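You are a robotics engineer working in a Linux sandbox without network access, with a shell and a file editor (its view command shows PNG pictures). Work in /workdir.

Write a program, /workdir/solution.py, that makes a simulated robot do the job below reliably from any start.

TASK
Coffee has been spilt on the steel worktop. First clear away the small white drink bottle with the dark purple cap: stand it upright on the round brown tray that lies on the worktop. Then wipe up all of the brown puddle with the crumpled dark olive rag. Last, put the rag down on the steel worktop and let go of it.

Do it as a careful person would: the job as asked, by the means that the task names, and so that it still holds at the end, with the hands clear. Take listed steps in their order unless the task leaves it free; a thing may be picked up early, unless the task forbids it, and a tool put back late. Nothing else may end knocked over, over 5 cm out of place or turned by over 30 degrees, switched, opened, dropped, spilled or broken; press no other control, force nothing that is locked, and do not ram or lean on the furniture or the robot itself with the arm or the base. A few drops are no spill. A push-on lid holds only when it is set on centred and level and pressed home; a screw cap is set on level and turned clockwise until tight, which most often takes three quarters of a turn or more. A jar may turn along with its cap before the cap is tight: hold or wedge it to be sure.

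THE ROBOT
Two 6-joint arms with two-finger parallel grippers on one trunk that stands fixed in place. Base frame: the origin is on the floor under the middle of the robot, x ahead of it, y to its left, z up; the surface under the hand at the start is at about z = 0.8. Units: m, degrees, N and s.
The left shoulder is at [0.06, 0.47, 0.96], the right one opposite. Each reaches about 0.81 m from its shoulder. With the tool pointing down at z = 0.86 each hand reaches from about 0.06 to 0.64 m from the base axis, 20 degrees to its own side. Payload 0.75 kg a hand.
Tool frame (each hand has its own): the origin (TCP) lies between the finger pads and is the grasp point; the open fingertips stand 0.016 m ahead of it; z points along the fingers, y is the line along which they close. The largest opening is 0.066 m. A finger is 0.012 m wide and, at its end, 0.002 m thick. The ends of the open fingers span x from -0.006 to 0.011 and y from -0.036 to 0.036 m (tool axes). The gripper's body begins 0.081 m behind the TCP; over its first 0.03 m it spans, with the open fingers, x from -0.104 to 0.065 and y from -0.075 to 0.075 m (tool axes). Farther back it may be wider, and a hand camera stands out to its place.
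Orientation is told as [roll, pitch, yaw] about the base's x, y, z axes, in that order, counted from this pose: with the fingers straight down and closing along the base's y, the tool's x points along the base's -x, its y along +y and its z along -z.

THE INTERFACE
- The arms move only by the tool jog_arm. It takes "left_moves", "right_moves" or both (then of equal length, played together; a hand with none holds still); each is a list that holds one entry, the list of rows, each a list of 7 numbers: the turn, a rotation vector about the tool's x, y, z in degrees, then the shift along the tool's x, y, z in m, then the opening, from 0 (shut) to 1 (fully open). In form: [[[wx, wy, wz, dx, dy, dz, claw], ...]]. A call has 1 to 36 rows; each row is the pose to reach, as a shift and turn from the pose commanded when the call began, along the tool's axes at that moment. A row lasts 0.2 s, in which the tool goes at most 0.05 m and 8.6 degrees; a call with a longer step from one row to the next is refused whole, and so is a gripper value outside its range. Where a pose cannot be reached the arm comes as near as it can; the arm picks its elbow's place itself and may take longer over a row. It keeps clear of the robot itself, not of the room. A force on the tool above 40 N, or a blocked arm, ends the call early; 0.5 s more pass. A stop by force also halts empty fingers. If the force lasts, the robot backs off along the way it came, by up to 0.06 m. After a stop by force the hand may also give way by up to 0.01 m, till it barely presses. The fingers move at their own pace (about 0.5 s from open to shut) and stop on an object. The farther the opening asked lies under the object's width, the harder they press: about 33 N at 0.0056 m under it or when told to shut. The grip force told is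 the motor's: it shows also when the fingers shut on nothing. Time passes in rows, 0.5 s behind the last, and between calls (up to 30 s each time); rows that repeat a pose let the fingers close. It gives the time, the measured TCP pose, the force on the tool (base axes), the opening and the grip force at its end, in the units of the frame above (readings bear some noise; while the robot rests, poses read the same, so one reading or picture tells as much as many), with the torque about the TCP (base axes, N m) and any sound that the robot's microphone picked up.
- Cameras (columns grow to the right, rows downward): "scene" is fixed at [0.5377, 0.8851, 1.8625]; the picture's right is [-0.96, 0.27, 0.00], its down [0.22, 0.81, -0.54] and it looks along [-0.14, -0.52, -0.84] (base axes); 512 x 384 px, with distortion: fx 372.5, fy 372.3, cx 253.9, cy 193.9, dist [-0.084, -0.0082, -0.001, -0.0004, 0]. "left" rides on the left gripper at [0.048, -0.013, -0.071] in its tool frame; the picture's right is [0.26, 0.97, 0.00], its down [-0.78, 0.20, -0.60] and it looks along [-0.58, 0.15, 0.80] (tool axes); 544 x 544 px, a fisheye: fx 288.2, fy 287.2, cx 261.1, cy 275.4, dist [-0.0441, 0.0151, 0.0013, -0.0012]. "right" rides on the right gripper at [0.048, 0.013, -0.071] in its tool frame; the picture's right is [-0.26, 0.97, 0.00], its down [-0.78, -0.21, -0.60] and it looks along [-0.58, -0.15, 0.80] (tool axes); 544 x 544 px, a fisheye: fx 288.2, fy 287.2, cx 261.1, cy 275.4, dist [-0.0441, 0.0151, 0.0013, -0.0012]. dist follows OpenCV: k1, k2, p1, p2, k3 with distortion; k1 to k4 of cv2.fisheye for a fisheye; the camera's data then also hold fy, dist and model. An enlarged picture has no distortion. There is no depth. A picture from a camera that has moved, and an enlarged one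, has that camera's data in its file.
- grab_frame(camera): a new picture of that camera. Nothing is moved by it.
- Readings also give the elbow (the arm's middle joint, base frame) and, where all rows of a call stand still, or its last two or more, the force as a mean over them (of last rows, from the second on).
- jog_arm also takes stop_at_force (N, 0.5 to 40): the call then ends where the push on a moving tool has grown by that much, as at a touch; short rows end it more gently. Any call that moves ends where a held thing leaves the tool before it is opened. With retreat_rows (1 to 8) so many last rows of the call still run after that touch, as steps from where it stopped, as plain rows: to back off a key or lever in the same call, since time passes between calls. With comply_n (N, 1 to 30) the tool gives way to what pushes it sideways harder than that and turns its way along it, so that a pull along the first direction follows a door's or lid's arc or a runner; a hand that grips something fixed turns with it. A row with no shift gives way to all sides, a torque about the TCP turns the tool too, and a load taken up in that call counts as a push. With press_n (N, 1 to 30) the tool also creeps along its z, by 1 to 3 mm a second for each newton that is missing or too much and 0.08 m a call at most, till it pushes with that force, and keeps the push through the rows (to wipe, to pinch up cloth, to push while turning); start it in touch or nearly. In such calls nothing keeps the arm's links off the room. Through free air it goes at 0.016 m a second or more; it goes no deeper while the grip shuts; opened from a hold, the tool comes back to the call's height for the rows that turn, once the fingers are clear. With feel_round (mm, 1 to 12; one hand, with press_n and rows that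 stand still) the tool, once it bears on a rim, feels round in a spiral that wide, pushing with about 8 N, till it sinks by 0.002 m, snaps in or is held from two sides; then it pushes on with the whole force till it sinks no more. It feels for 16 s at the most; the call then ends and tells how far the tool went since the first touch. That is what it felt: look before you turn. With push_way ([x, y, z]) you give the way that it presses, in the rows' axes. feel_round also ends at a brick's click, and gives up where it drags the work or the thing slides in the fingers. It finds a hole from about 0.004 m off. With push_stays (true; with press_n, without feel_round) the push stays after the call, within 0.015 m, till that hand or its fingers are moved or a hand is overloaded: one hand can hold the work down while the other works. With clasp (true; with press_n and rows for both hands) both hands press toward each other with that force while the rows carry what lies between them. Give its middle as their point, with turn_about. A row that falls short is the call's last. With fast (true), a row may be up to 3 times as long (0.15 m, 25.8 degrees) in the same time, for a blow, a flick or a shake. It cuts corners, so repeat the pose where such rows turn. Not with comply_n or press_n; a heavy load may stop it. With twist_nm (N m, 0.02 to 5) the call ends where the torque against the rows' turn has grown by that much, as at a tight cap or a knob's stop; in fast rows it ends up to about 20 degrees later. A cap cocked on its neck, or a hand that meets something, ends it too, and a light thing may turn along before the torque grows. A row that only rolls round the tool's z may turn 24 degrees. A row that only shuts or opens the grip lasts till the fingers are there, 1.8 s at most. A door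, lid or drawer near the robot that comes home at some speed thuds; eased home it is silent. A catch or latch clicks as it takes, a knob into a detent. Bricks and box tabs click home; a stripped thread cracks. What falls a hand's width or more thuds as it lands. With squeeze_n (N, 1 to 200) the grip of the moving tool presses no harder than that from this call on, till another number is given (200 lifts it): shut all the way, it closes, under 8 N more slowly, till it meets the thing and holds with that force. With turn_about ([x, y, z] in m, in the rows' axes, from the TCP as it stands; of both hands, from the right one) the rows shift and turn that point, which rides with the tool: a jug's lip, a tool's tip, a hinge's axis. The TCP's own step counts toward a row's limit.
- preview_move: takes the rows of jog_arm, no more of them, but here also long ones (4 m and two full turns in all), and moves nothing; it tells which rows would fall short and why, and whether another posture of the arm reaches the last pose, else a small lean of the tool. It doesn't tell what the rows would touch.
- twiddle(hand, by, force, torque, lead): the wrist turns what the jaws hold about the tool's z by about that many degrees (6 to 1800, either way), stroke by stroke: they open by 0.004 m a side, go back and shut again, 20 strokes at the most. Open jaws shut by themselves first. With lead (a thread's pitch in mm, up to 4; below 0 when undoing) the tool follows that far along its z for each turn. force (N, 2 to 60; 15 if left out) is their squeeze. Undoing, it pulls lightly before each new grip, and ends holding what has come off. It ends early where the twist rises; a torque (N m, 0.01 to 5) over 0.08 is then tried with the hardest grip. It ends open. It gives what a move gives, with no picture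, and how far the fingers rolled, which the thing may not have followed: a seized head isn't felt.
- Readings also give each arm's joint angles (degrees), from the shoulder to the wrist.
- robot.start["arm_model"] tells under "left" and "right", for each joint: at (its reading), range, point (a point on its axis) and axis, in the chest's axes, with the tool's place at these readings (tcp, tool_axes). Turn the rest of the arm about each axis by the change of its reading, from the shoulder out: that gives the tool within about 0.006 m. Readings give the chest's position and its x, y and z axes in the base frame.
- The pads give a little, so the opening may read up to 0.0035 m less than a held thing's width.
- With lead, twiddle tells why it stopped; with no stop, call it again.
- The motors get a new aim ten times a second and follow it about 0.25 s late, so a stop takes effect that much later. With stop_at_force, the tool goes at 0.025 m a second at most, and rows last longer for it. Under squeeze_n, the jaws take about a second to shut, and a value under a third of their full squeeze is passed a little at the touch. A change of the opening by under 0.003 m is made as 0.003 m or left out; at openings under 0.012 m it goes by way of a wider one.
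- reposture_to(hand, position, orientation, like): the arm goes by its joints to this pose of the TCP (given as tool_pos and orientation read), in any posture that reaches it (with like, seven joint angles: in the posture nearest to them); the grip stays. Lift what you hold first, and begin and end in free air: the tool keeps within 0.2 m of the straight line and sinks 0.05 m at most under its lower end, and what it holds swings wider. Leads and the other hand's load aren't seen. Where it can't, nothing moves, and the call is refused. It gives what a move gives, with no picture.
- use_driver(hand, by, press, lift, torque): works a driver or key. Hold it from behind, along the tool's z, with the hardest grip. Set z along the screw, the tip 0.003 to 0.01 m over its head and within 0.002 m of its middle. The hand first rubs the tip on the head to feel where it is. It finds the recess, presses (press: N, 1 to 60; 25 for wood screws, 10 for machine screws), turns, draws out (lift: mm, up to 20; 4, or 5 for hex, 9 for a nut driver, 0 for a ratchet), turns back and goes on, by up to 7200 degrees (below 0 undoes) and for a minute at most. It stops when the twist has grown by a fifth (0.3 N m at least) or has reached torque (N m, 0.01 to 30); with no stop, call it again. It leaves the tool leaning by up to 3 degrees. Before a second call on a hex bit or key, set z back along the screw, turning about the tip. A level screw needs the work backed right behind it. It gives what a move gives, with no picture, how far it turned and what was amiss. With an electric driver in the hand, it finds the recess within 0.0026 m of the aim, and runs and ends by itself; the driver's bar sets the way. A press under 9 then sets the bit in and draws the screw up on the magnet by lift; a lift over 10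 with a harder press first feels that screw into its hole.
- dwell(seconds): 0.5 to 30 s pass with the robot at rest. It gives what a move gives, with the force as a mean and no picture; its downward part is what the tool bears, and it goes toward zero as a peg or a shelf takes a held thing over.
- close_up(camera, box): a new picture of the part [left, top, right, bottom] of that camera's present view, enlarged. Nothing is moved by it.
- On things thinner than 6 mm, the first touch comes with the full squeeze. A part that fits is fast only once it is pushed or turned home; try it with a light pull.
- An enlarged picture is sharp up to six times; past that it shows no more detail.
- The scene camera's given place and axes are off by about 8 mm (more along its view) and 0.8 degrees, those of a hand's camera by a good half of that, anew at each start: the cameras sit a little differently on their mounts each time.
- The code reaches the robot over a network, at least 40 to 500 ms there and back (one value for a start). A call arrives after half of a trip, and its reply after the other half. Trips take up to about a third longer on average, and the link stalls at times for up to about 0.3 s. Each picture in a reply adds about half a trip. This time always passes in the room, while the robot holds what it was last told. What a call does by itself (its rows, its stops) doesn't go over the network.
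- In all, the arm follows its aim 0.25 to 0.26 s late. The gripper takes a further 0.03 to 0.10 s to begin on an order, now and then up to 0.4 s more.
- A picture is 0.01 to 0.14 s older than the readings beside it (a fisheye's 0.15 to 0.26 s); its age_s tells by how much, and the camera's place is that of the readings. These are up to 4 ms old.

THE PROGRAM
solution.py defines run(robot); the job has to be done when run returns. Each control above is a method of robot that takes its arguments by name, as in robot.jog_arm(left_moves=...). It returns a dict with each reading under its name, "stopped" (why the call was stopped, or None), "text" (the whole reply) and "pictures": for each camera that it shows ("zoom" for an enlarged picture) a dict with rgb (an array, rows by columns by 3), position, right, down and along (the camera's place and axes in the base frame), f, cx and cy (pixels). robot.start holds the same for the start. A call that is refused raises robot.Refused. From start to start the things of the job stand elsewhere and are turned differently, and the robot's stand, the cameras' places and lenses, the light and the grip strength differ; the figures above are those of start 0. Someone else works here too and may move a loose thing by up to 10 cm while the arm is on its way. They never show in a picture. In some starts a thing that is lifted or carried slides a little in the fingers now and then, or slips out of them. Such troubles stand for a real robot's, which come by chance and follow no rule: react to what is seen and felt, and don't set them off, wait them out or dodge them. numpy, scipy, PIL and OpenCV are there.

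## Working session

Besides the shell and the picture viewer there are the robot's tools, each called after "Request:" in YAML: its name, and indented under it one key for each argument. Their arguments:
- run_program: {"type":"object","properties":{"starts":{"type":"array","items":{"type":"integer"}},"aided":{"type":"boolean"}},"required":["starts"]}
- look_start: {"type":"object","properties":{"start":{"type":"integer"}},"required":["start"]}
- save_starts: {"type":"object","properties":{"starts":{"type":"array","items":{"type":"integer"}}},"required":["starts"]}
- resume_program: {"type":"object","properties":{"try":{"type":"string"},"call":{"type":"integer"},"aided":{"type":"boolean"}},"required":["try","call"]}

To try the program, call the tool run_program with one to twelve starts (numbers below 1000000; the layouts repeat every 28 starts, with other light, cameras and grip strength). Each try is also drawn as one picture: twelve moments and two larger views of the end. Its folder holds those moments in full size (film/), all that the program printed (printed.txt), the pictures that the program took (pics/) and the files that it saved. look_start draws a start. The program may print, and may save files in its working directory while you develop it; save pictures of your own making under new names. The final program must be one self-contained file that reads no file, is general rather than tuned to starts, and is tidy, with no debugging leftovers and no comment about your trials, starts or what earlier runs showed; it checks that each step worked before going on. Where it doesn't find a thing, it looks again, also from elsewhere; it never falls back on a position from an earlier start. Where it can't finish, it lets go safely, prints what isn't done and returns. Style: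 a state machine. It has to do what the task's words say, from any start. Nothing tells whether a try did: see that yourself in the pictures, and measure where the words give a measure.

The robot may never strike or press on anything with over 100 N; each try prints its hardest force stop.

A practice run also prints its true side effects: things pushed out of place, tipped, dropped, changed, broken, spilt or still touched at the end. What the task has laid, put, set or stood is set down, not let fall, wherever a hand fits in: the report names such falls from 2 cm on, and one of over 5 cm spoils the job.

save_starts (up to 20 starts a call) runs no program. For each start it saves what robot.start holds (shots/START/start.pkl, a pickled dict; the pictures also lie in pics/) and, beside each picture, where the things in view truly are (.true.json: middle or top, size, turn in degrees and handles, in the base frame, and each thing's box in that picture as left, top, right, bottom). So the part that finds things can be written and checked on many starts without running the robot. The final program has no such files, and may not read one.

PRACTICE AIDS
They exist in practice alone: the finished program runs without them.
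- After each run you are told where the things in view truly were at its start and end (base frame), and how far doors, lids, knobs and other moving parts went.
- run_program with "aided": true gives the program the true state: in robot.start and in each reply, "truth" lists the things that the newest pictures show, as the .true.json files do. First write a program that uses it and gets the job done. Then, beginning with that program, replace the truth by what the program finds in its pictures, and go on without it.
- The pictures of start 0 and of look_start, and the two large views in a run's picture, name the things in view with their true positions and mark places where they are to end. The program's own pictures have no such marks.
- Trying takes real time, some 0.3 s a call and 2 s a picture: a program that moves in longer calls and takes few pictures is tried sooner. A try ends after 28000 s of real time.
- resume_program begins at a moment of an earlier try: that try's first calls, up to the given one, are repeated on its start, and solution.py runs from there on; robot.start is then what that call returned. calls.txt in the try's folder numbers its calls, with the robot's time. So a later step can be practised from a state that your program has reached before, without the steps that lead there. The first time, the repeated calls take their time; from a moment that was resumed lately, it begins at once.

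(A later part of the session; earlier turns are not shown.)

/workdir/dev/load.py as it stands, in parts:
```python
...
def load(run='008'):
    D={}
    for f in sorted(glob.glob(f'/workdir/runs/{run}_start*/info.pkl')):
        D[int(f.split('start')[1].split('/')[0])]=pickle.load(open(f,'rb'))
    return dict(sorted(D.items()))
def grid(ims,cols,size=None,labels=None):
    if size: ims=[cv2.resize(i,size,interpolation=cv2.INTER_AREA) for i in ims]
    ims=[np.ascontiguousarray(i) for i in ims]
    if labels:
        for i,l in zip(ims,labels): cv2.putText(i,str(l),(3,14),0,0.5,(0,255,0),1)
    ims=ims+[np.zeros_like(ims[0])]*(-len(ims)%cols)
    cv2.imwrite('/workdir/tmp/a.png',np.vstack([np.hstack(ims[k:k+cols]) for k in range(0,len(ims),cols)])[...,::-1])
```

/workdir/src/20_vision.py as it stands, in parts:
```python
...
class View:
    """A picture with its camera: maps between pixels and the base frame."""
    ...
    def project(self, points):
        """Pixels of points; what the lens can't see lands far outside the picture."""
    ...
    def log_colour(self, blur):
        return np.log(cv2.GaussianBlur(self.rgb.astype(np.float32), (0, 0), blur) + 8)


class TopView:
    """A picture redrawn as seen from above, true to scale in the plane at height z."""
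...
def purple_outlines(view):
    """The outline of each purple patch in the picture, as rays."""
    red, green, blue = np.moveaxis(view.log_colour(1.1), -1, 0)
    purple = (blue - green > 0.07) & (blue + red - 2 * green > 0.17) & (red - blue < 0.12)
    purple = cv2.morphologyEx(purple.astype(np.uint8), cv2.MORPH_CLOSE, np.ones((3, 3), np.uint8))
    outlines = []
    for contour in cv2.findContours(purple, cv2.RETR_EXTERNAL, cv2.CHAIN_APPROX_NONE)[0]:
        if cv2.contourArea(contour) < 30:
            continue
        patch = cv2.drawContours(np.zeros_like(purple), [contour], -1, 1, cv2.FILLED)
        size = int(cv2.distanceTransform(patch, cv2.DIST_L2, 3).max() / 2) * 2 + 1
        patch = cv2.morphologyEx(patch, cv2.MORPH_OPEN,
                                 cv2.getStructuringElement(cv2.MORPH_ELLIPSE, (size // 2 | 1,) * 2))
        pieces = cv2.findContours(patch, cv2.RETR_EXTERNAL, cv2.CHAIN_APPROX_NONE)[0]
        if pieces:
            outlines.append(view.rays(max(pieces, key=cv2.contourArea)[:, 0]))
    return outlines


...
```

```bash
cd /workdir && cat dev/base0.py dev/load.py dev/t_cap.py dev/mont.py; cat dev/e6.py
```

```text
import numpy as np, cv2, time, pickle
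from scipy.spatial.transform import Rotation as Rot
R0=np.diag([-1.,1,-1])
SH={'left':np.array([.06,.47,.96]),'right':np.array([.06,-.47,.96])}
def rpy(o): return Rot.from_euler('xyz',o,degrees=True).as_matrix()@R0
def att(yaw,tilt,spin=0):
    return Rot.from_euler('z',yaw,degrees=True).as_matrix()@Rot.from_euler('y',-tilt,degrees=True).as_matrix()@Rot.from_euler('z',spin,degrees=True).as_matrix()@R0
def azim(h,p): return np.degrees(np.arctan2(p[1]-SH[h][1],p[0]-SH[h][0]))
class B:
    def __init__(s,robot):
        s.r=robot; s.last=robot.start; s.claw={'left':1.,'right':1.}; s.truth=robot.start.get('truth'); s.log=[]
    def pose(s,h): return np.array(s.last[h+'_tool_pos']),rpy(s.last[h+'_orientation'])
    def note(s,rep,tag=''):
        s.last={**s.last,**rep}
        if rep.get('truth'): s.truth=rep['truth']
        s.log.append((tag,rep))
        return rep
    def say(s,h,tag=''):
        l=s.last
        print(tag,'t',l['time_s'],l[h+'_tool_pos'],l[h+'_orientation'],'F',l[h+'_force'],'op',l[h+'_opening'],l[h+'_gripper_force'],'stop',l['stopped'])
    def rows(s,h,p,R=None,claw=None,step=.03,turn=6.,hold=0):
        p0,Ra=s.pose(h)
        R=Ra if R is None else R
        d=Ra.T@(np.array(p)-p0); w=Rot.from_matrix(Ra.T@R).as_rotvec(degrees=True)
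        n=int(max(1,np.ceil(np.linalg.norm(d)/step),np.ceil(np.linalg.norm(w)/turn)))
        if claw is not None: s.claw[h]=claw
        rows=[[*(w*k/n),*(d*k/n),s.claw[h]] for k in range(1,n+1)]
        return [[float(x) for x in r] for r in rows+[rows[-1]]*hold]
    def move(s,h,p,R=None,claw=None,step=.03,turn=6.,hold=0,tag='',**kw):
        rep=s.note(s.r.jog_arm(**{h+'_moves':[s.rows(h,p,R,claw,step,turn,hold)]},**kw),tag)
        s.say(h,f'{tag} -> {np.round(p,4)}')
        return rep
    def grip(s,h,claw,n=3,**kw):
        s.claw[h]=claw
        rep=s.note(s.r.jog_arm(**{h+'_moves':[[[0,0,0,0,0,0,claw]]*n]},**kw)); s.say(h,'grip'); return rep
    def thing(s,name):
        t=s.truth
        t=t['things'] if isinstance(t,dict) and 'things' in t else t
        return [x for x in t if x['name']==name]
import numpy as np,cv2,pickle,glob
def load(run='008'):
    D={}
    for f in sorted(glob.glob(f'/workdir/runs/{run}_start*/info.pkl')):
        D[int(f.split('start')[1].split('/')[0])]=pickle.load(open(f,'rb'))
    return dict(sorted(D.items()))
def grid(ims,cols,size=None,labels=None):
    if size: ims=[cv2.resize(i,size,interpolation=cv2.INTER_AREA) for i in ims]
    ims=[np.ascontiguousarray(i) for i in ims]
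    if labels:
        for i,l in zip(ims,labels): cv2.putText(i,str(l),(3,14),0,0.5,(0,255,0),1)
    ims=ims+[np.zeros_like(ims[0])]*(-len(ims)%cols)
    cv2.imwrite('/workdir/tmp/a.png',np.vstack([np.hstack(ims[k:k+cols]) for k in range(0,len(ims),cols)])[...,::-1])
exec(open('/workdir/dev/load.py').read())
exec(open('/workdir/src/10_head.py').read()); exec(open('/workdir/src/20_vision.py').read())
import time
np.set_printoptions(precision=1,suppress=True,linewidth=200)
D=load()
for s in D:
    out=f'{s:3d}'
    for tag,c,p,t,r in D[s]:
        if tag.startswith('rag') or (tag=='area' and c!='scene'): continue
        b=[x for x in t if 'yog' in x['name']][0]; tc=np.array(b['centre'])+[0,0,0.087]
        v=View(p,c); cap=find_cap(v)
        out+=f' {tag[:6]}{c[0]}:'+('None' if cap is None else ','.join('%d'%round(x) for x in (cap-tc)*1000))
    print(out)
for s in D:
    out=f'{s:3d}'
    for tag,c,p,t,r in D[s]:
        if tag in('lifted','carried') and c=='left':
            v=View(p,c); o=max(purple_outlines(v),key=len); cap,mis=fit_cap(v,o)
            R=Rotation.from_euler('xyz',r['left_orientation'],degrees=True).as_matrix()@TOOL_DOWN
            out+=f' {tag} {R.T@(cap-r["left_tool_pos"])*1000} {mis:.3f}'
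    for tag,c,p,t,r in D[s]:
        if tag in('survey','carried','area','placed'):
            tt=np.array([x for x in t if 'tray' in x['name']][0]['centre']); tr=find_tray(View(p,c))
            out+=f' {tag[:3]}{c[0]}:'+('None' if tr is None else ','.join('%d'%round(x) for x in (tr-tt)[:2]*1000))
    print(out)
import json
out=''
for i in range(40):
    s=pickle.load(open(f'/workdir/shots/{i}/start.pkl','rb')); t=json.load(open(f'/workdir/shots/{i}/pics/000_scene.true.json'))['things']
    tc=np.array([x for x in t if 'yog' in x['name']][0]['centre'])+[0,0,0.087]; tt=np.array([x for x in t if 'tray' in x['name']][0]['centre'])
    out+=f'{i}:'
    for c in ('scene','left','right'):
        v=View(s['pictures'][c],c); cap=find_cap(v); tr=find_tray(v)
        out+=' '+('-' if cap is None else '%d'%(1000*flat_distance(cap,tc)))+'/'+('-' if tr is None else '%d'%(1000*flat_distance(tr,tt)))
    out+=' | '
print(out)
import cv2,numpy as np,glob,sys,os
def mont(fs,out,cols=4,size=460,gamma=1.0):
    ims=[]
    for f in fs:
        im=cv2.imread(f); s=size/max(im.shape[:2]); im=cv2.resize(im,None,fx=s,fy=s,interpolation=cv2.INTER_AREA if s<1 else cv2.INTER_CUBIC)
        if gamma!=1: im=(255*(im/255.)**gamma).astype(np.uint8)
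        ims.append((im,f))
    H=max(i.shape[0] for i,_ in ims); W=max(i.shape[1] for i,_ in ims)
    rows=(len(ims)+cols-1)//cols
    M=np.zeros((rows*H,cols*W,3),np.uint8)
    for k,(im,f) in enumerate(ims):
        cv2.putText(im,os.path.basename(f)[:-4],(3,14),0,0.5,(0,255,0),1)
        M[k//cols*H:k//cols*H+im.shape[0],k%cols*W:k%cols*W+im.shape[1]]=im
    cv2.imwrite(out,M)
if __name__=='__main__':
    cols=int(sys.argv[1]); size=int(sys.argv[2]); mont(sys.argv[3:],'/workdir/tmp/a.png',cols,size,float(os.environ.get('G',1)))
def tilt_for(h,p,lo):
    for t in range(lo,90,5):
        w=np.array(p)-0.2*att(azim(h,p),t)[:,2]
        if np.linalg.norm(w-SH[h])<0.585: return t
    return 85
def run(robot):
    b=B(robot); info=[]
    def look(c,tag):
        rep=b.note(robot.grab_frame(camera=c),'look')
        info.append((tag,c,rep['pictures'][c],rep['truth'],{k:v for k,v in b.last.items() if k not in('pictures','truth','text')}))
        print('   truth',tag,[(x['name'][:4],x['centre'],x.get('tilt')) for x in rep['truth'] if x['name'][:4] in('yogh','serv','wipi')])
    def go(h,p,R,tol=0.004,**kw):
        for k in range(3):
            b.move(h,p,R,**kw)
            if np.linalg.norm(b.pose(h)[0]-p)<tol: break
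    def capat():
        c=np.array(b.thing('yoghurt drink bottle')[0]['centre']); c[2]=0.982; return c
    try:
        b.move('right',[0.27,-0.45,1.08],att(5,0))
        b.move('left',[0.28,0.14,1.10],att(-50,25))
        look('scene','survey'); look('left','survey')
        h='left'
        for d in (0.13,0.05,0.0):
            cap=capat(); R=att(azim(h,cap),tilt_for(h,cap+[0,0,0.045],40))
            go(h,cap-d*R[:,2],R,tol=0.02 if d>0.1 else 0.004); look(h,f'cap{d}')
        if np.linalg.norm(capat()-cap)>0.01: print('MOVED LATE'); return
        b.grip(h,0,3)
        p,R=b.pose(h); zg=p[2]
        go(h,p+[0,0,0.047],R,step=0.015); look(h,'lifted')
        tray=np.array(b.thing('serving tray')[0]['centre'])
        tgt=np.array([tray[0],tray[1],zg+0.047])
        R=Rot.from_euler('z',azim(h,tgt)-azim(h,cap),degrees=True).as_matrix()@R
        b.move(h,tgt,R,step=0.015,turn=3); look(h,'carried'); look('scene','carried')
        if b.last['left_opening']<0.02: print('LOST'); return
        b.move(h,[*tgt[:2],zg+0.012],R,step=0.008)
        for k in range(12):
            z=b.pose(h)[0][2]
            b.move(h,b.pose(h)[0]-[0,0,0.006])
            if z-b.pose(h)[0][2]<0.0015 and z<zg+0.02: break
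        b.grip(h,1,2)
        p,R=b.pose(h)
        b.move(h,p-0.12*R[:,2]); look(h,'placed')
        b.move(h,[0.27,0.45,1.10],att(-5,0))
        h='right'
        b.move(h,[0.33,-0.22,1.03],att(43,10)); look(h,'area'); look('scene','area')
        for d in (0.17,0.07):
            g=np.array(b.thing('wiping rag')[0]['centre']); R=att(azim(h,g),tilt_for(h,g,15))
            b.move(h,g-d*R[:,2],R); look(h,f'rag{d}')
    finally:
        pickle.dump(info,open('info.pkl','wb'))
```

```bash
cd /workdir && cat > dev/t_mask.py <<'EOF'
exec(open('/workdir/dev/load.py').read())
exec(open('/workdir/src/10_head.py').read()); exec(open('/workdir/src/20_vision.py').read())
D=load(); ims=[];lab=[]
for s in (1,12,15,21,24,27):
    for tag,c,p,t,r in D[s]:
        if c=='left' and tag in('cap0.05','cap0.0','lifted','placed'):
            v=View(p,c); im=(255*(v.rgb/255.)**0.6).astype(np.uint8).copy()
            for o in purple_outlines(v):
                px=v.project(v.position+o); cv2.polylines(im,[np.int32(px)],True,(255,255,0),1)
            ims.append(im[60:400,100:440]); lab.append(f'{s} {tag}')
grid(ims,4,(300,300),lab)
EOF
python3 dev/t_mask.py
```

```text
(no output)
```

View /workdir/tmp/a.png

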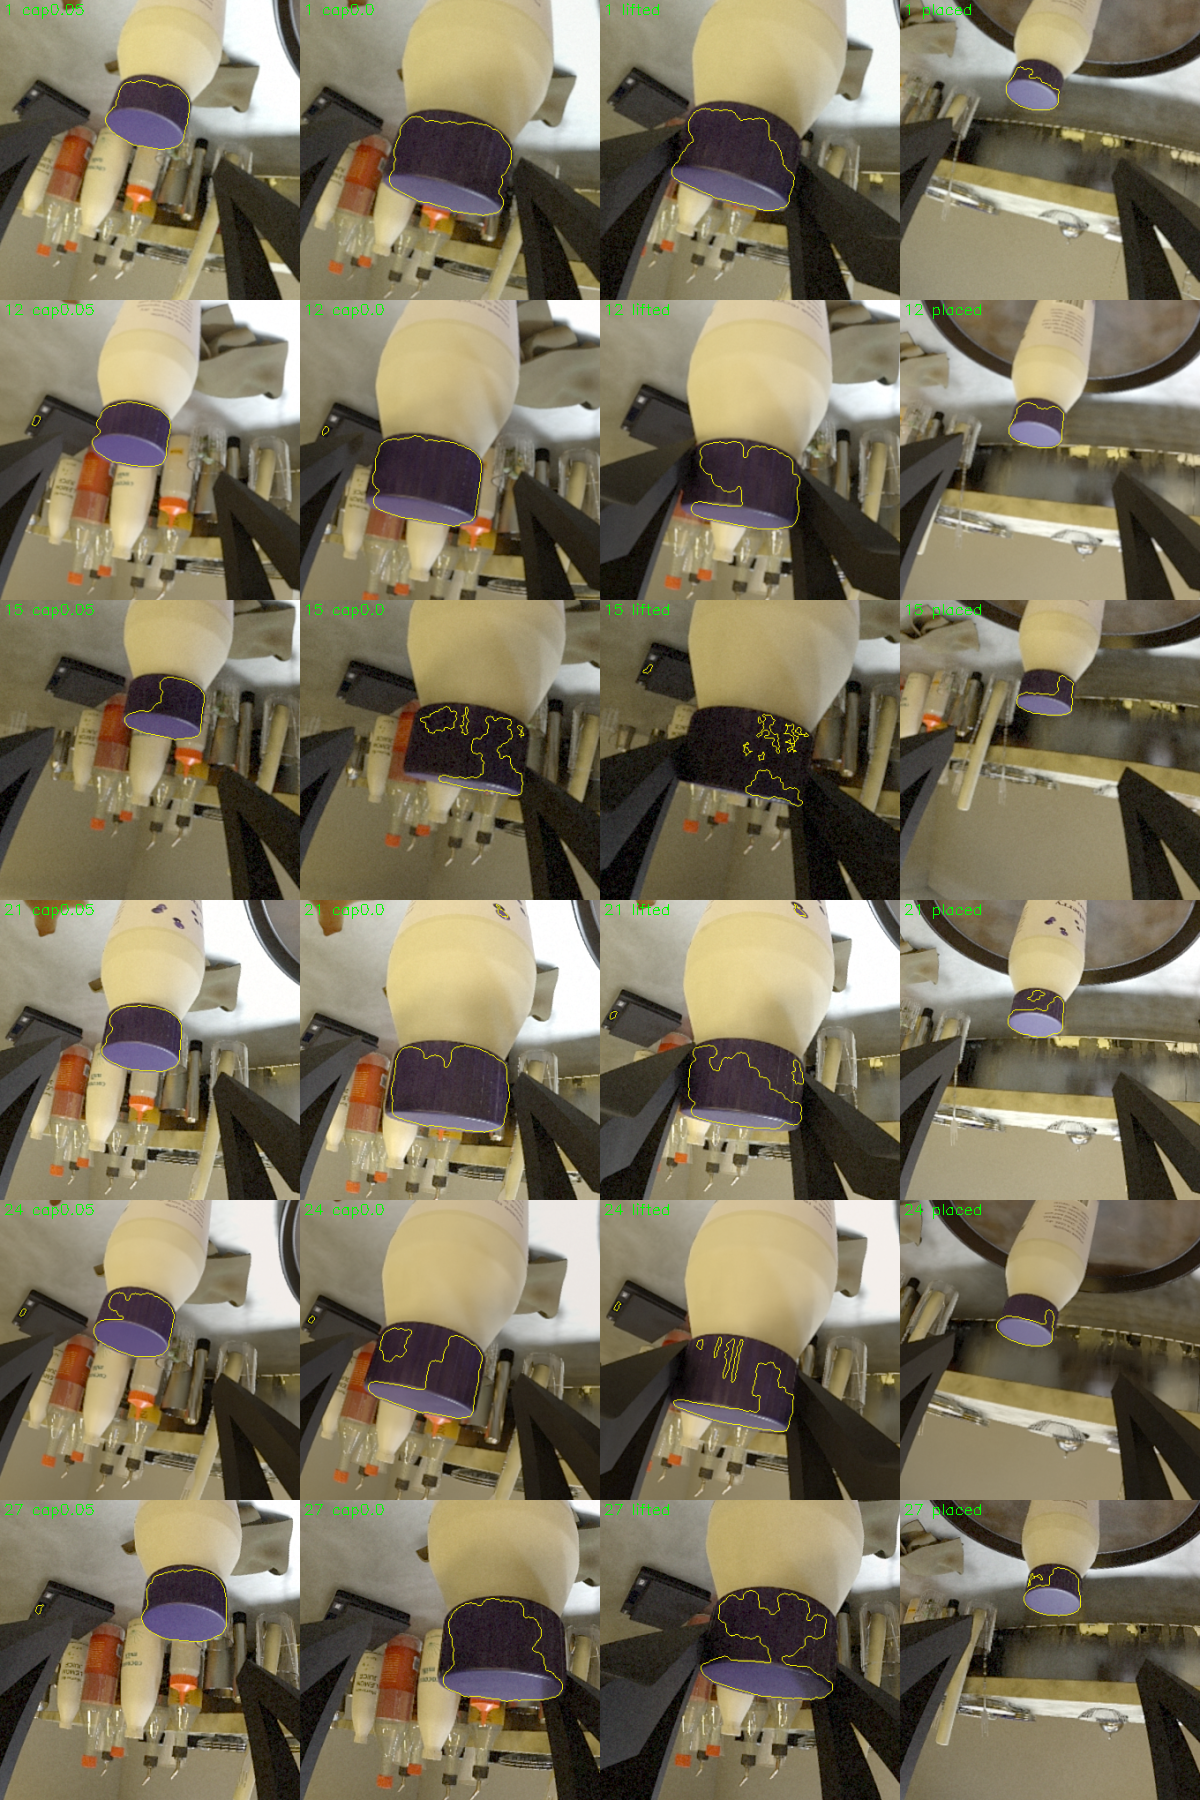

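```bash
cd /workdir && cat > dev/t_mask2.py <<'EOF'
exec(open('/workdir/dev/load.py').read())
exec(open('/workdir/src/10_head.py').read()); exec(open('/workdir/src/20_vision.py').read())
D=load(); ims=[];lab=[]
for s in (1,15,21,24,27):
    for tag,c,p,t,r in D[s]:
        if c=='left' and tag in('cap0.05','cap0.0'):
            v=View(p,c)
            red,green,blue=np.moveaxis(v.log_colour(1.8),-1,0)
            for k,(m,n) in enumerate(((blue+red-2*green,'mag'),(blue-green,'b-g'),(red-blue,'r-b'))):
                im=cv2.applyColorMap(np.uint8(np.clip(128+m*128/0.4,0,255)),cv2.COLORMAP_TURBO)[...,::-1]
                ims.append(im[60:400,100:440]); lab.append(f'{s} {tag} {n}')
grid(ims,6,(250,250),lab)
EOF
python3 dev/t_mask2.py
```

```text
(no output)
```

View /workdir/tmp/a.png

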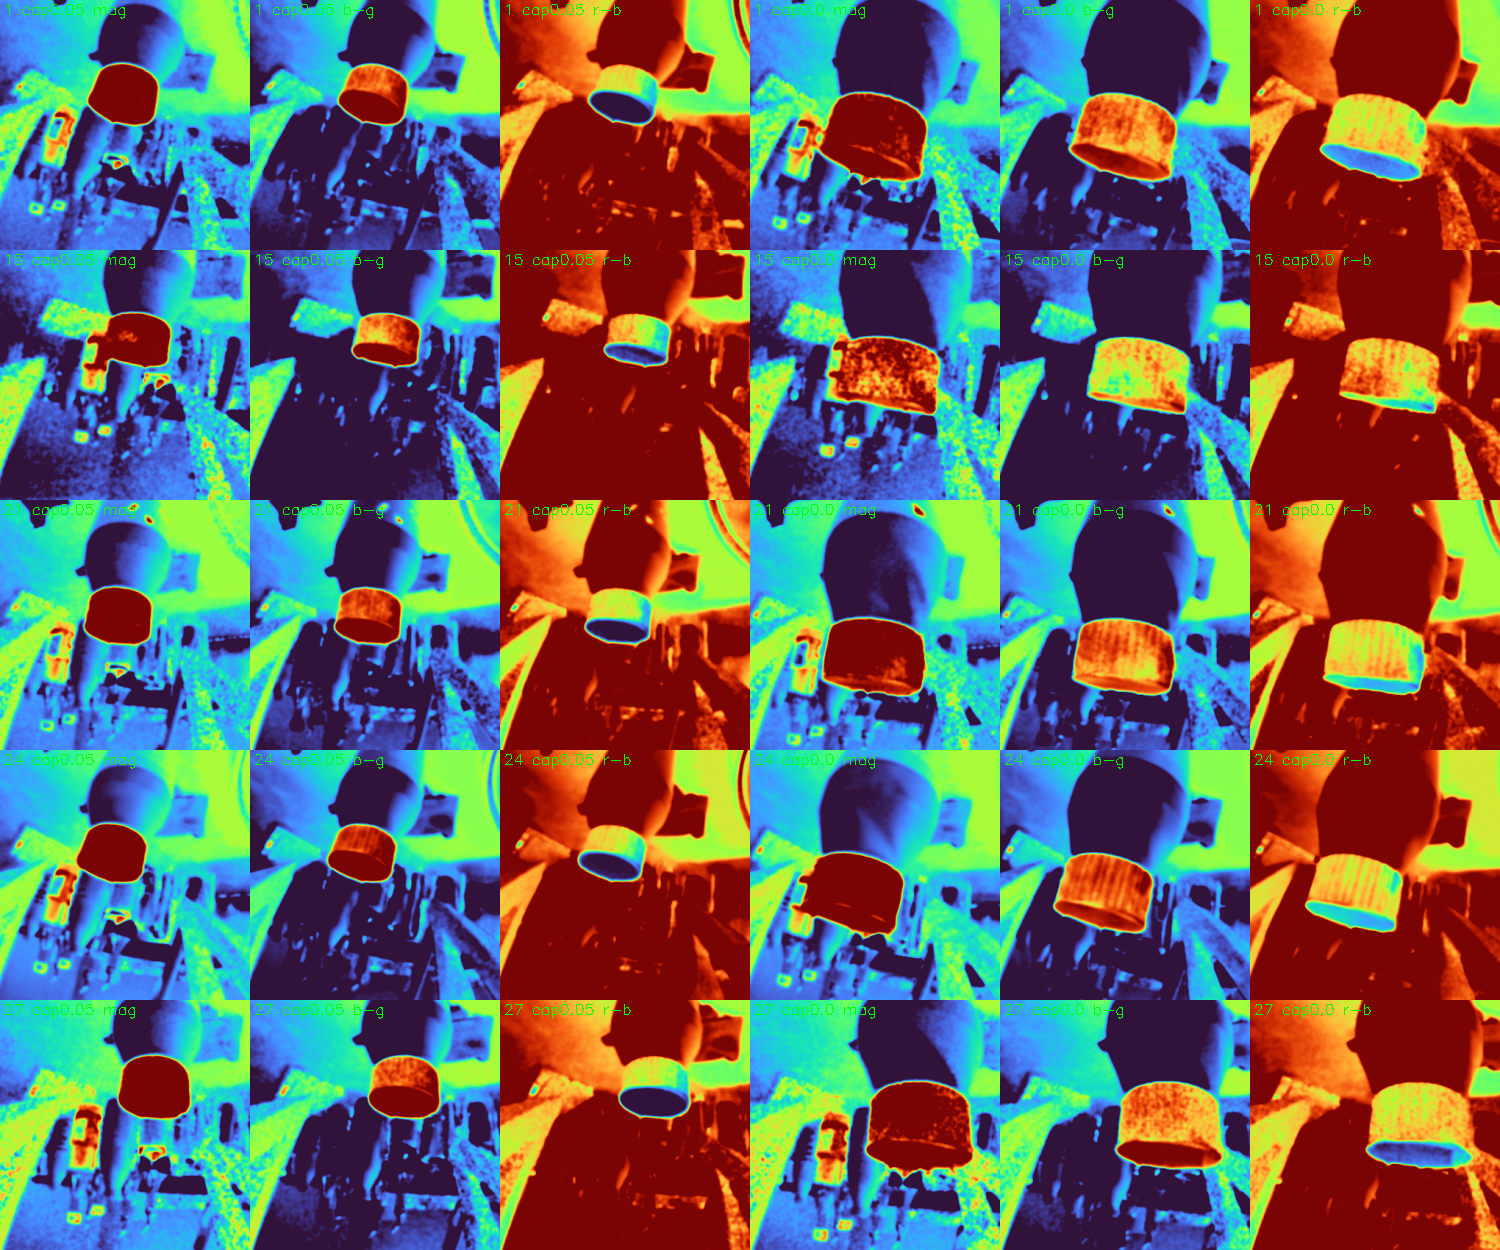

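```bash
cd /workdir && python3 - <<'EOF'
s=open('src/20_vision.py').read()
s=s.replace("return np.log(cv2.GaussianBlur(self.rgb.astype(np.float32), (0, 0), blur) + 8)","return cv2.GaussianBlur(np.log(self.rgb.astype(np.float32) + 8), (0, 0), blur)")
s=s.replace("red, green, blue = np.moveaxis(view.log_colour(1.1), -1, 0)","red, green, blue = np.moveaxis(view.log_colour(1.3), -1, 0)")
s=s.replace("purple = (blue - green > 0.07) & (blue + red - 2 * green > 0.17) & (red - blue < 0.12)","purple = (blue + red - 2 * green > 0.15) & (blue - green > -0.06)")
open('src/20_vision.py','w').write(s)
EOF
python3 dev/t_mask.py; python3 dev/t_cap.py
```

```text
  1 surveys:-25,-13,0 surveyl:-28,3,0 cap0.1l:-2,7,0 cap0.0l:3,1,-5 cap0.0l:3,2,-2 liftedl:2,1,-4 carriel:3,0,-5 carries:-26,-70,-35 placedl:5,-1,-12 areas:-20,-17,-5
  5 surveys:5,6,0 surveyl:0,-4,0 cap0.1l:3,1,0 cap0.0l:0,-2,-4 cap0.0l:-2,-3,-3 liftedl:1,-2,-4 carriel:3,0,-2 carries:-27,18,-40 placedl:5,-4,-5 areas:-6,7,-5
  7 surveys:2,2,0 surveyl:1,-18,0 cap0.1l:-8,-6,1 cap0.0l:-7,0,1 cap0.0l:-6,2,0 liftedl:-7,1,0 carriel:-3,-1,0 carries:-18,-43,-35 placedl:-6,-3,1 areas:-2,-4,-5
 10 surveys:7,13,0 surveyl:-16,15,0 cap0.1l:-2,3,0 cap0.0l:3,0,-4 cap0.0l:5,-1,-7 liftedl:3,-2,-5 carriel:5,-2,-4 carries:None placedl:1,1,-3 areas:6,-1,-5
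 12 surveys:-15,-14,0 surveyl:19,-28,0 cap0.1l:12,-20,0 cap0.0l:3,-11,4 cap0.0l:2,-11,2 liftedl:4,-11,3 carriel:8,-1,3 carries:-38,30,-45 placedl:7,-5,7 areas:-20,-7,-5
 13 surveys:2,15,0 surveyl:-2,-23,0 cap0.1l:13,-21,0 cap0.0l:12,-13,-2 cap0.0l:12,-9,-3 liftedl:9,-11,-1 carriel:15,-2,-1 carries:None placedl:14,-6,3 areas:5,31,-5
 15 surveys:1,-22,0 surveyl:-8,26,0 cap0.1l:-6,14,0 cap0.0l:5,3,-10 cap0.0l:8,0,-10 liftedl:None carriel:None carries:None placedl:1,4,-7 areas:-3,-22,-5
 16 surveys:-2,-10,0 surveyl:7,1,0 cap0.1l:7,0,0 cap0.0l:5,1,-5 cap0.0l:6,-2,-11 liftedl:5,2,-8 carriel:None carries:-1,-10,0
 17 surveys:-4,-4,0 surveyl:24,-18,0 cap0.1l:13,-19,0 cap0.0l:4,-13,-1 cap0.0l:3,-13,0 liftedl:4,-12,1 carriel:9,-9,0 carries:27,39,-35 placedl:7,-7,5 areas:-2,-3,-5
 21 surveys:16,4,0 surveyl:3,-12,0 cap0.1l:5,-12,0 cap0.0l:5,-4,3 cap0.0l:6,-2,3 liftedl:None carriel:None carries:-36,38,-53 placedl:9,-5,2 areas:9,6,-5
 24 surveys:5,-8,0 surveyl:1,-22,0 cap0.1l:7,-13,0 cap0.0l:1,-9,-1 cap0.0l:0,-9,-2 liftedl:3,-7,2 carriel:5,-3,3 carries:-18,70,-47 placedl:0,-5,7 areas:-2,-7,-5
 27 surveys:2,-27,0 surveyl:-16,35,0 cap0.1l:3,15,-14 cap0.0l:8,17,-10 cap0.0l:10,18,-8 liftedl:6,14,-8 carriel:0,15,-8 carries:None placedl:0,12,-14 areas:-5,-30,-5
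  1 lifted [ 5.9 -3.4  3.2] 0.036 carried [ 5.8 -2.9  4.3] 0.026 surs:-25,-10 surl:30,-5 carl:None cars:-25,-10 plal:None arer:None ares:-25,-10
  5 lifted [1.  1.  4.5] 0.023 carried [0.8 1.3 4.6] 0.017 surs:-5,10 surl:None carl:None cars:-5,10 plal:None arer:5,-5 ares:-5,10
  7 lifted [ 6.6 -3.  -2.6] 0.024 carried [ 6.8 -3.4 -2.7] 0.029 surs:-5,-5 surl:-20,-15 carl:None cars:0,-5 plal:None arer:None ares:-5,-5
 10 lifted [ 2.3 -1.7  6.6] 0.014 carried [ 2.6 -1.6  6.1] 0.011 surs:1,8 surl:-4,8 carl:None cars:1,8 plal:None arer:None ares:1,8
 12 lifted [-4.8  1.5  3.7] 0.018 carried [-5.2  1.3  4.7] 0.027 surs:-20,-10 surl:25,-15 carl:None cars:-25,-10 plal:35,-15 arer:None ares:-20,-10
 13 lifted [-5.6  4.1  9. ] 0.016 carried [-6.2  4.5 11.8] 0.021 surs:0,20 surl:0,-30 carl:None cars:0,20 plal:35,-20 arer:None ares:5,20
 15 lifted [5.9 0.7 9.6] 0.185 carried [7.4 0.3 5.7] 0.221 surs:-5,-20 surl:-5,15 carl:None cars:0,-15 plal:None arer:None ares:-5,-20
 16 lifted [35.5 13.6 43.3] 0.012 carried [  36.  -812.3  709.2] 0.304 surs:-10,1 surl:10,1 carl:5,6 cars:-5,1
 17 lifted [-6.3 -1.6  5. ] 0.018 carried [-6.4 -2.1  6. ] 0.023 surs:-10,-5 surl:20,-10 carl:None cars:-10,-5 plal:None arer:None ares:-10,-10
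 21 lifted [-3.5  1.2  0.4] 0.032 carried [-3.3  2.2  2.7] 0.043 surs:5,10 surl:-15,-15 carl:None cars:10,10 plal:None arer:None ares:5,10
 24 lifted [-4.1 -0.7  2.4] 0.033 carried [-4.3 -1.4  2.8] 0.025 surs:-2,-4 surl:23,-14 carl:None cars:-2,-4 plal:None arer:None ares:-2,-9
 27 lifted [13.5  5.6  0.9] 0.020 carried [14.7  5.9  0.3] 0.026 surs:-4,-31 surl:-39,29 carl:None cars:-4,-26 plal:None arer:None ares:-4,-31
0: -/7 -/20 -/- | 1: 28/26 -/22 -/- | 2: 8/5 -/14 14/- | 3: 7/11 -/18 13/- | 4: -/7 -/15 -/- | 5: 6/11 -/31 7/- | 6: 13/15 -/18 -/- | 7: 3/4 -/21 -/- | 8: 3/7 -/- -/- | 9: 21/20 25/18 8/- | 10: 15/8 -/9 23/- | 11: 6/9 -/4 30/- | 12: 20/22 7/24 26/- | 13: 15/20 -/25 -/- | 14: 34/32 -/14 -/- | 15: 20/20 -/15 -/- | 16: 10/10 -/7 2/- | 17: 6/14 -/31 -/- | 18: 31/25 -/25 -/- | 19: 45/30 -/- 10/- | 20: 10/7 -/20 -/- | 21: 16/11 -/20 -/- | 22: 34/20 -/24 3/- | 23: 15/11 -/24 8/- | 24: 8/4 -/- 10/- | 25: 5/4 -/39 12/- | 26: 13/15 -/- -/- | 27: 27/31 -/32 0/- | 28: 20/25 -/21 -/- | 29: 5/11 -/18 -/- | 30: 22/36 -/18 -/- | 31: -/7 -/19 25/- | 32: 45/22 -/26 -/- | 33: 11/15 -/4 -/- | 34: 34/24 -/25 -/- | 35: 18/25 -/11 14/- | 36: 30/26 -/- -/- | 37: 50/40 -/29 -/- | 38: 7/5 -/9 -/- | 39: 26/20 -/9 -/- | 
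```

View /workdir/tmp/a.png

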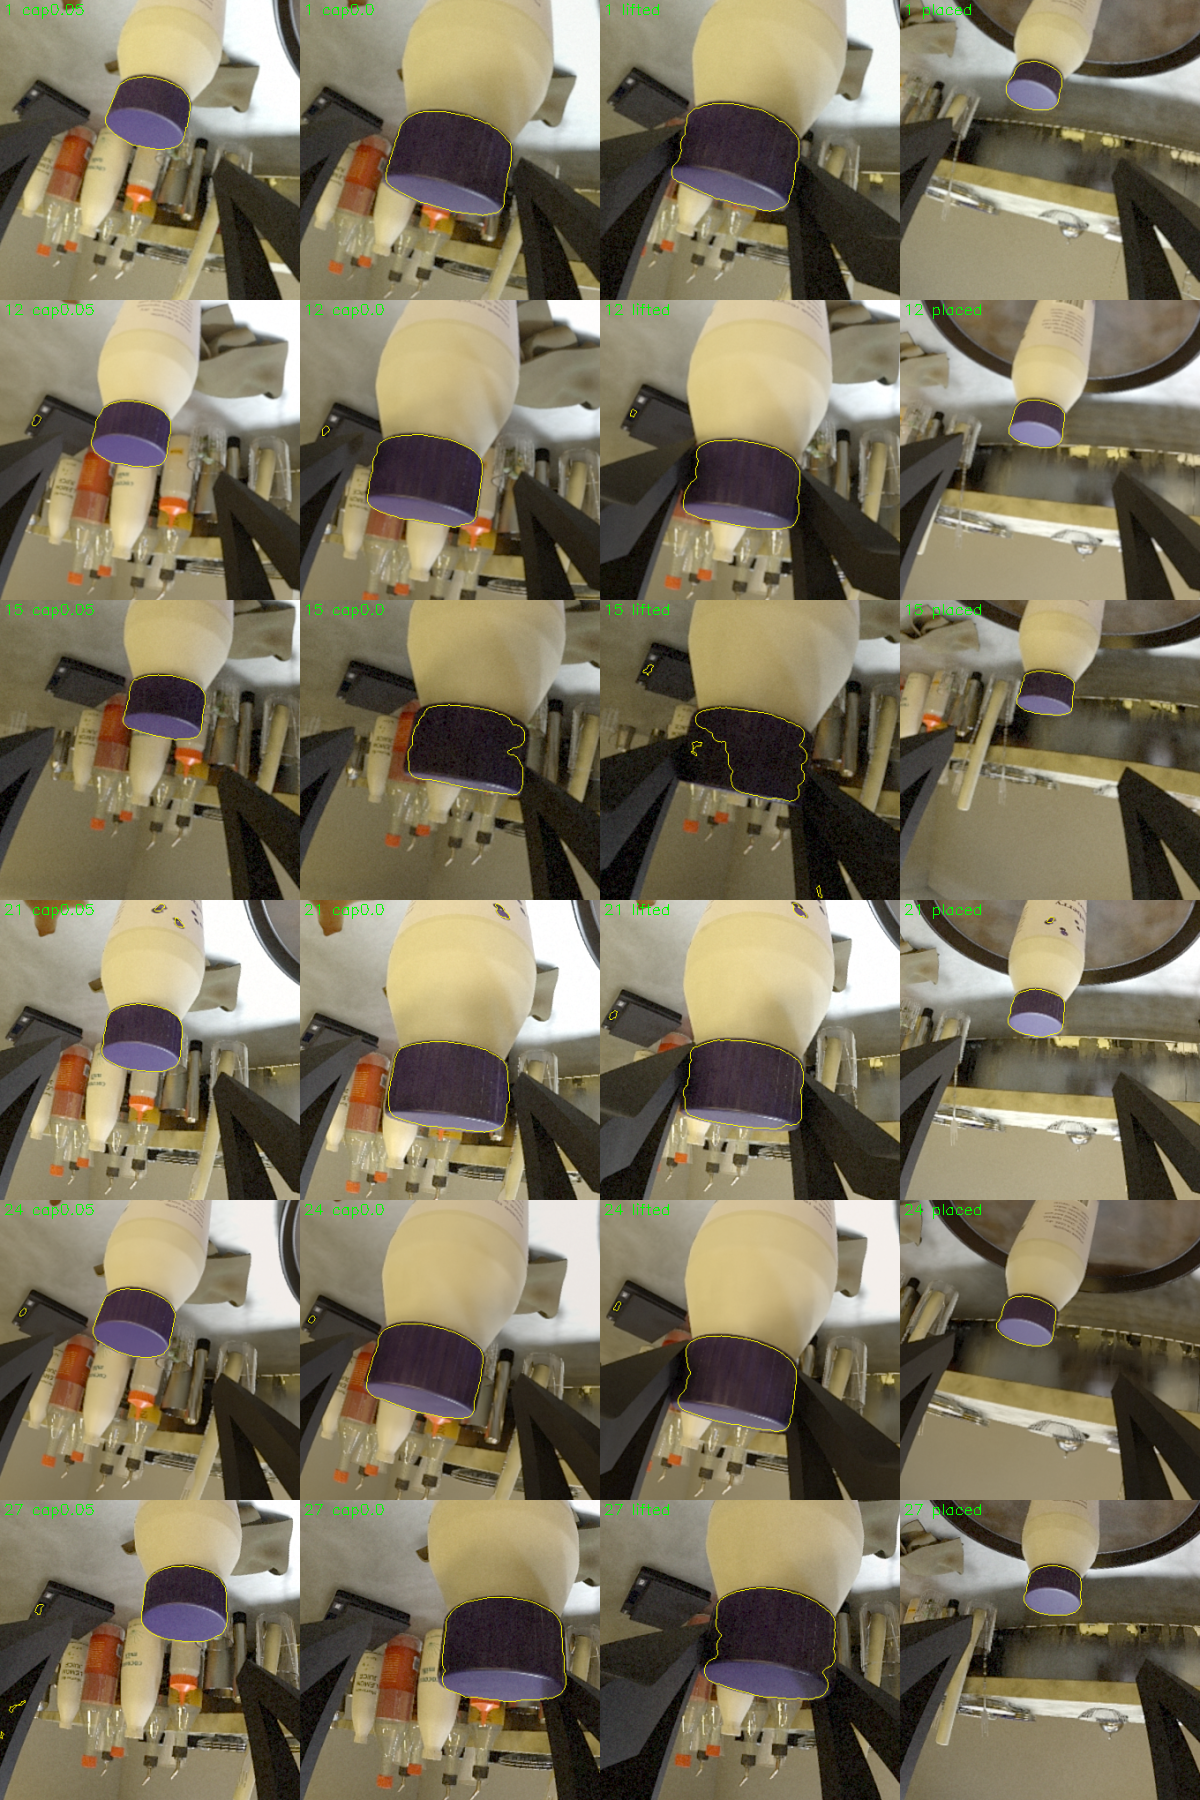

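```bash
cd /workdir && cat > dev/t_area.py <<'EOF'
exec(open('/workdir/dev/load.py').read())
exec(open('/workdir/src/10_head.py').read()); exec(open('/workdir/src/20_vision.py').read())
D=load(); ims=[];lab=[]
def cm(m,lo,hi,seen): 
    im=cv2.applyColorMap(np.uint8(np.clip((m-lo)/(hi-lo)*255,0,255)),cv2.COLORMAP_TURBO)[...,::-1].copy(); im[~seen]=0; return im
for s in list(D)[:9]:
    for tag,c,p,t,r in D[s]:
        if c=='right' and tag=='area':
            v=View(p,c); top=TopView(v,0.8,0.003,(0.15,0.8),(-0.42,0.15))
            im=np.uint8(np.clip(np.exp(top.colour)-8,0,255)); im=(255*(im/255.)**0.7).astype(np.uint8); im[~top.seen]//=3
            for x in (im,cm(top.light,3,5.6,top.seen),cm(top.redness,-0.1,0.6,top.seen),cm(top.yellowness,-0.1,1.0,top.seen)):
                ims.append(x[::-1,::-1]); lab.append(s)
grid(ims,8,(190,217),lab)
EOF
python3 dev/t_area.py; python3 -c "
import json
print(json.dumps(json.load(open('/workdir/shots/1/pics/000_scene.true.json'))['things'][:40])[:3000])"
```

```text
[{"name": "yoghurt drink bottle", "centre": [0.442, -0.053, 0.893], "size": [0.063, 0.062, 0.187], "yaw": 101.0, "tilt": 0, "foot_top_z": [0.8, 0.987], "box": [221, 117, 239, 160]}, {"name": "serving tray", "centre": [0.53, 0.18, 0.812], "size": [0.357, 0.357, 0.024], "yaw": -90.0, "tilt": 0, "foot_top_z": [0.8, 0.824], "box": [163, 161, 273, 232]}, {"name": "wiping rag", "centre": [0.578, -0.125, 0.814], "corners": [[0.661, -0.096, 0.813], [0.583, -0.035, 0.804], [0.507, -0.1, 0.81], [0.509, -0.235, 0.811]], "top_z": 0.843, "own_corners": [[0.513, -0.073, 0.802], [0.602, -0.043, 0.802], [0.583, -0.035, 0.804], [0.509, -0.235, 0.811]], "lies_open": 0.31, "box": [169, 129, 211, 163]}, {"name": "steel worktop", "top": [0.55, 0.2, 0.8], "size": [1.1, 0.56], "yaw": -90.0},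 {"name": "bottle cap", "centre": [0.442, -0.053, 0.98], "size": [0.04, 0.039, 0.021], "yaw": 101.0, "tilt": 0, "foot_top_z": [0.969, 0.99], "box": [223, 107, 234, 118]}, {"name": "bottle cap", "centre": [0.736, -0.303, 0.949], "size": [0.049, 0.049, 0.052], "yaw": -110.0, "tilt": 0, "foot_top_z": [0.923, 0.975], "box": [134, 92, 148, 107]}, {"name": "ribbed glass", "centre": [0.723, -0.233, 0.836], "size": [0.066, 0.064, 0.072], "yaw": -90.0, "tilt": 0, "foot_top_z": [0.8, 0.872], "box": [139, 119, 158, 144]}]
```

View /workdir/tmp/a.png

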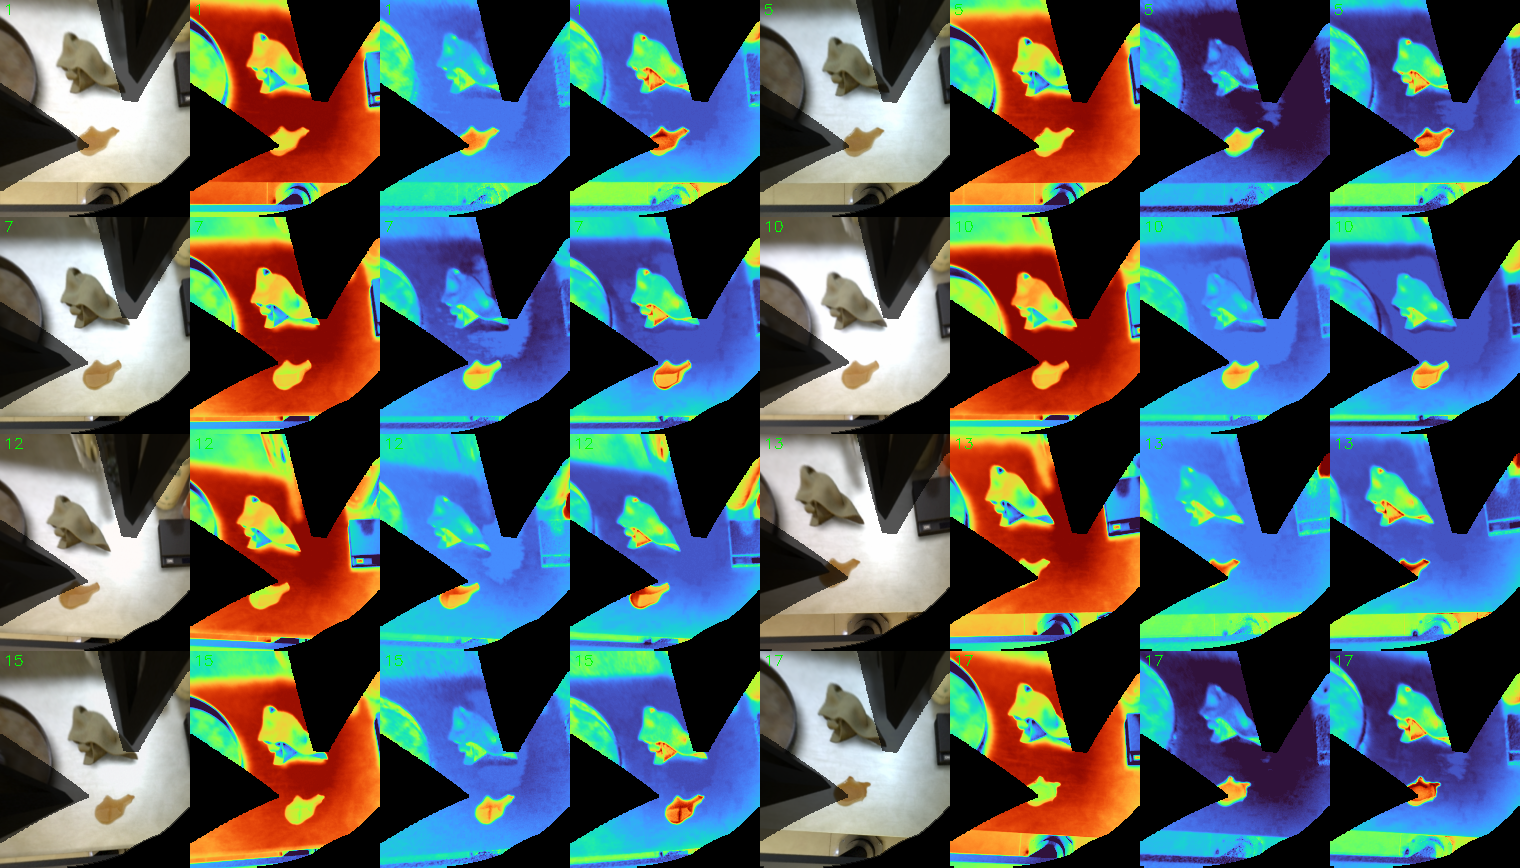

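```bash
cd /workdir && ls runs/007_start0/pics runs/006_start0/pics | grep png | tr '\n' ' '; G=0.8 python3 dev/mont.py 4 400 $(ls runs/007_start0/pics/1*.png | tail -12)
```

```text
091_zoom.png 092_scene.png 095_right.png 096_zoom.png 113_right.png 114_zoom.png 117_right.png 118_zoom.png 120_right.png 121_zoom.png 123_zoom.png 124_scene.png 127_zoom.png 130_left.png 147_zoom.png 149_left.png 
```

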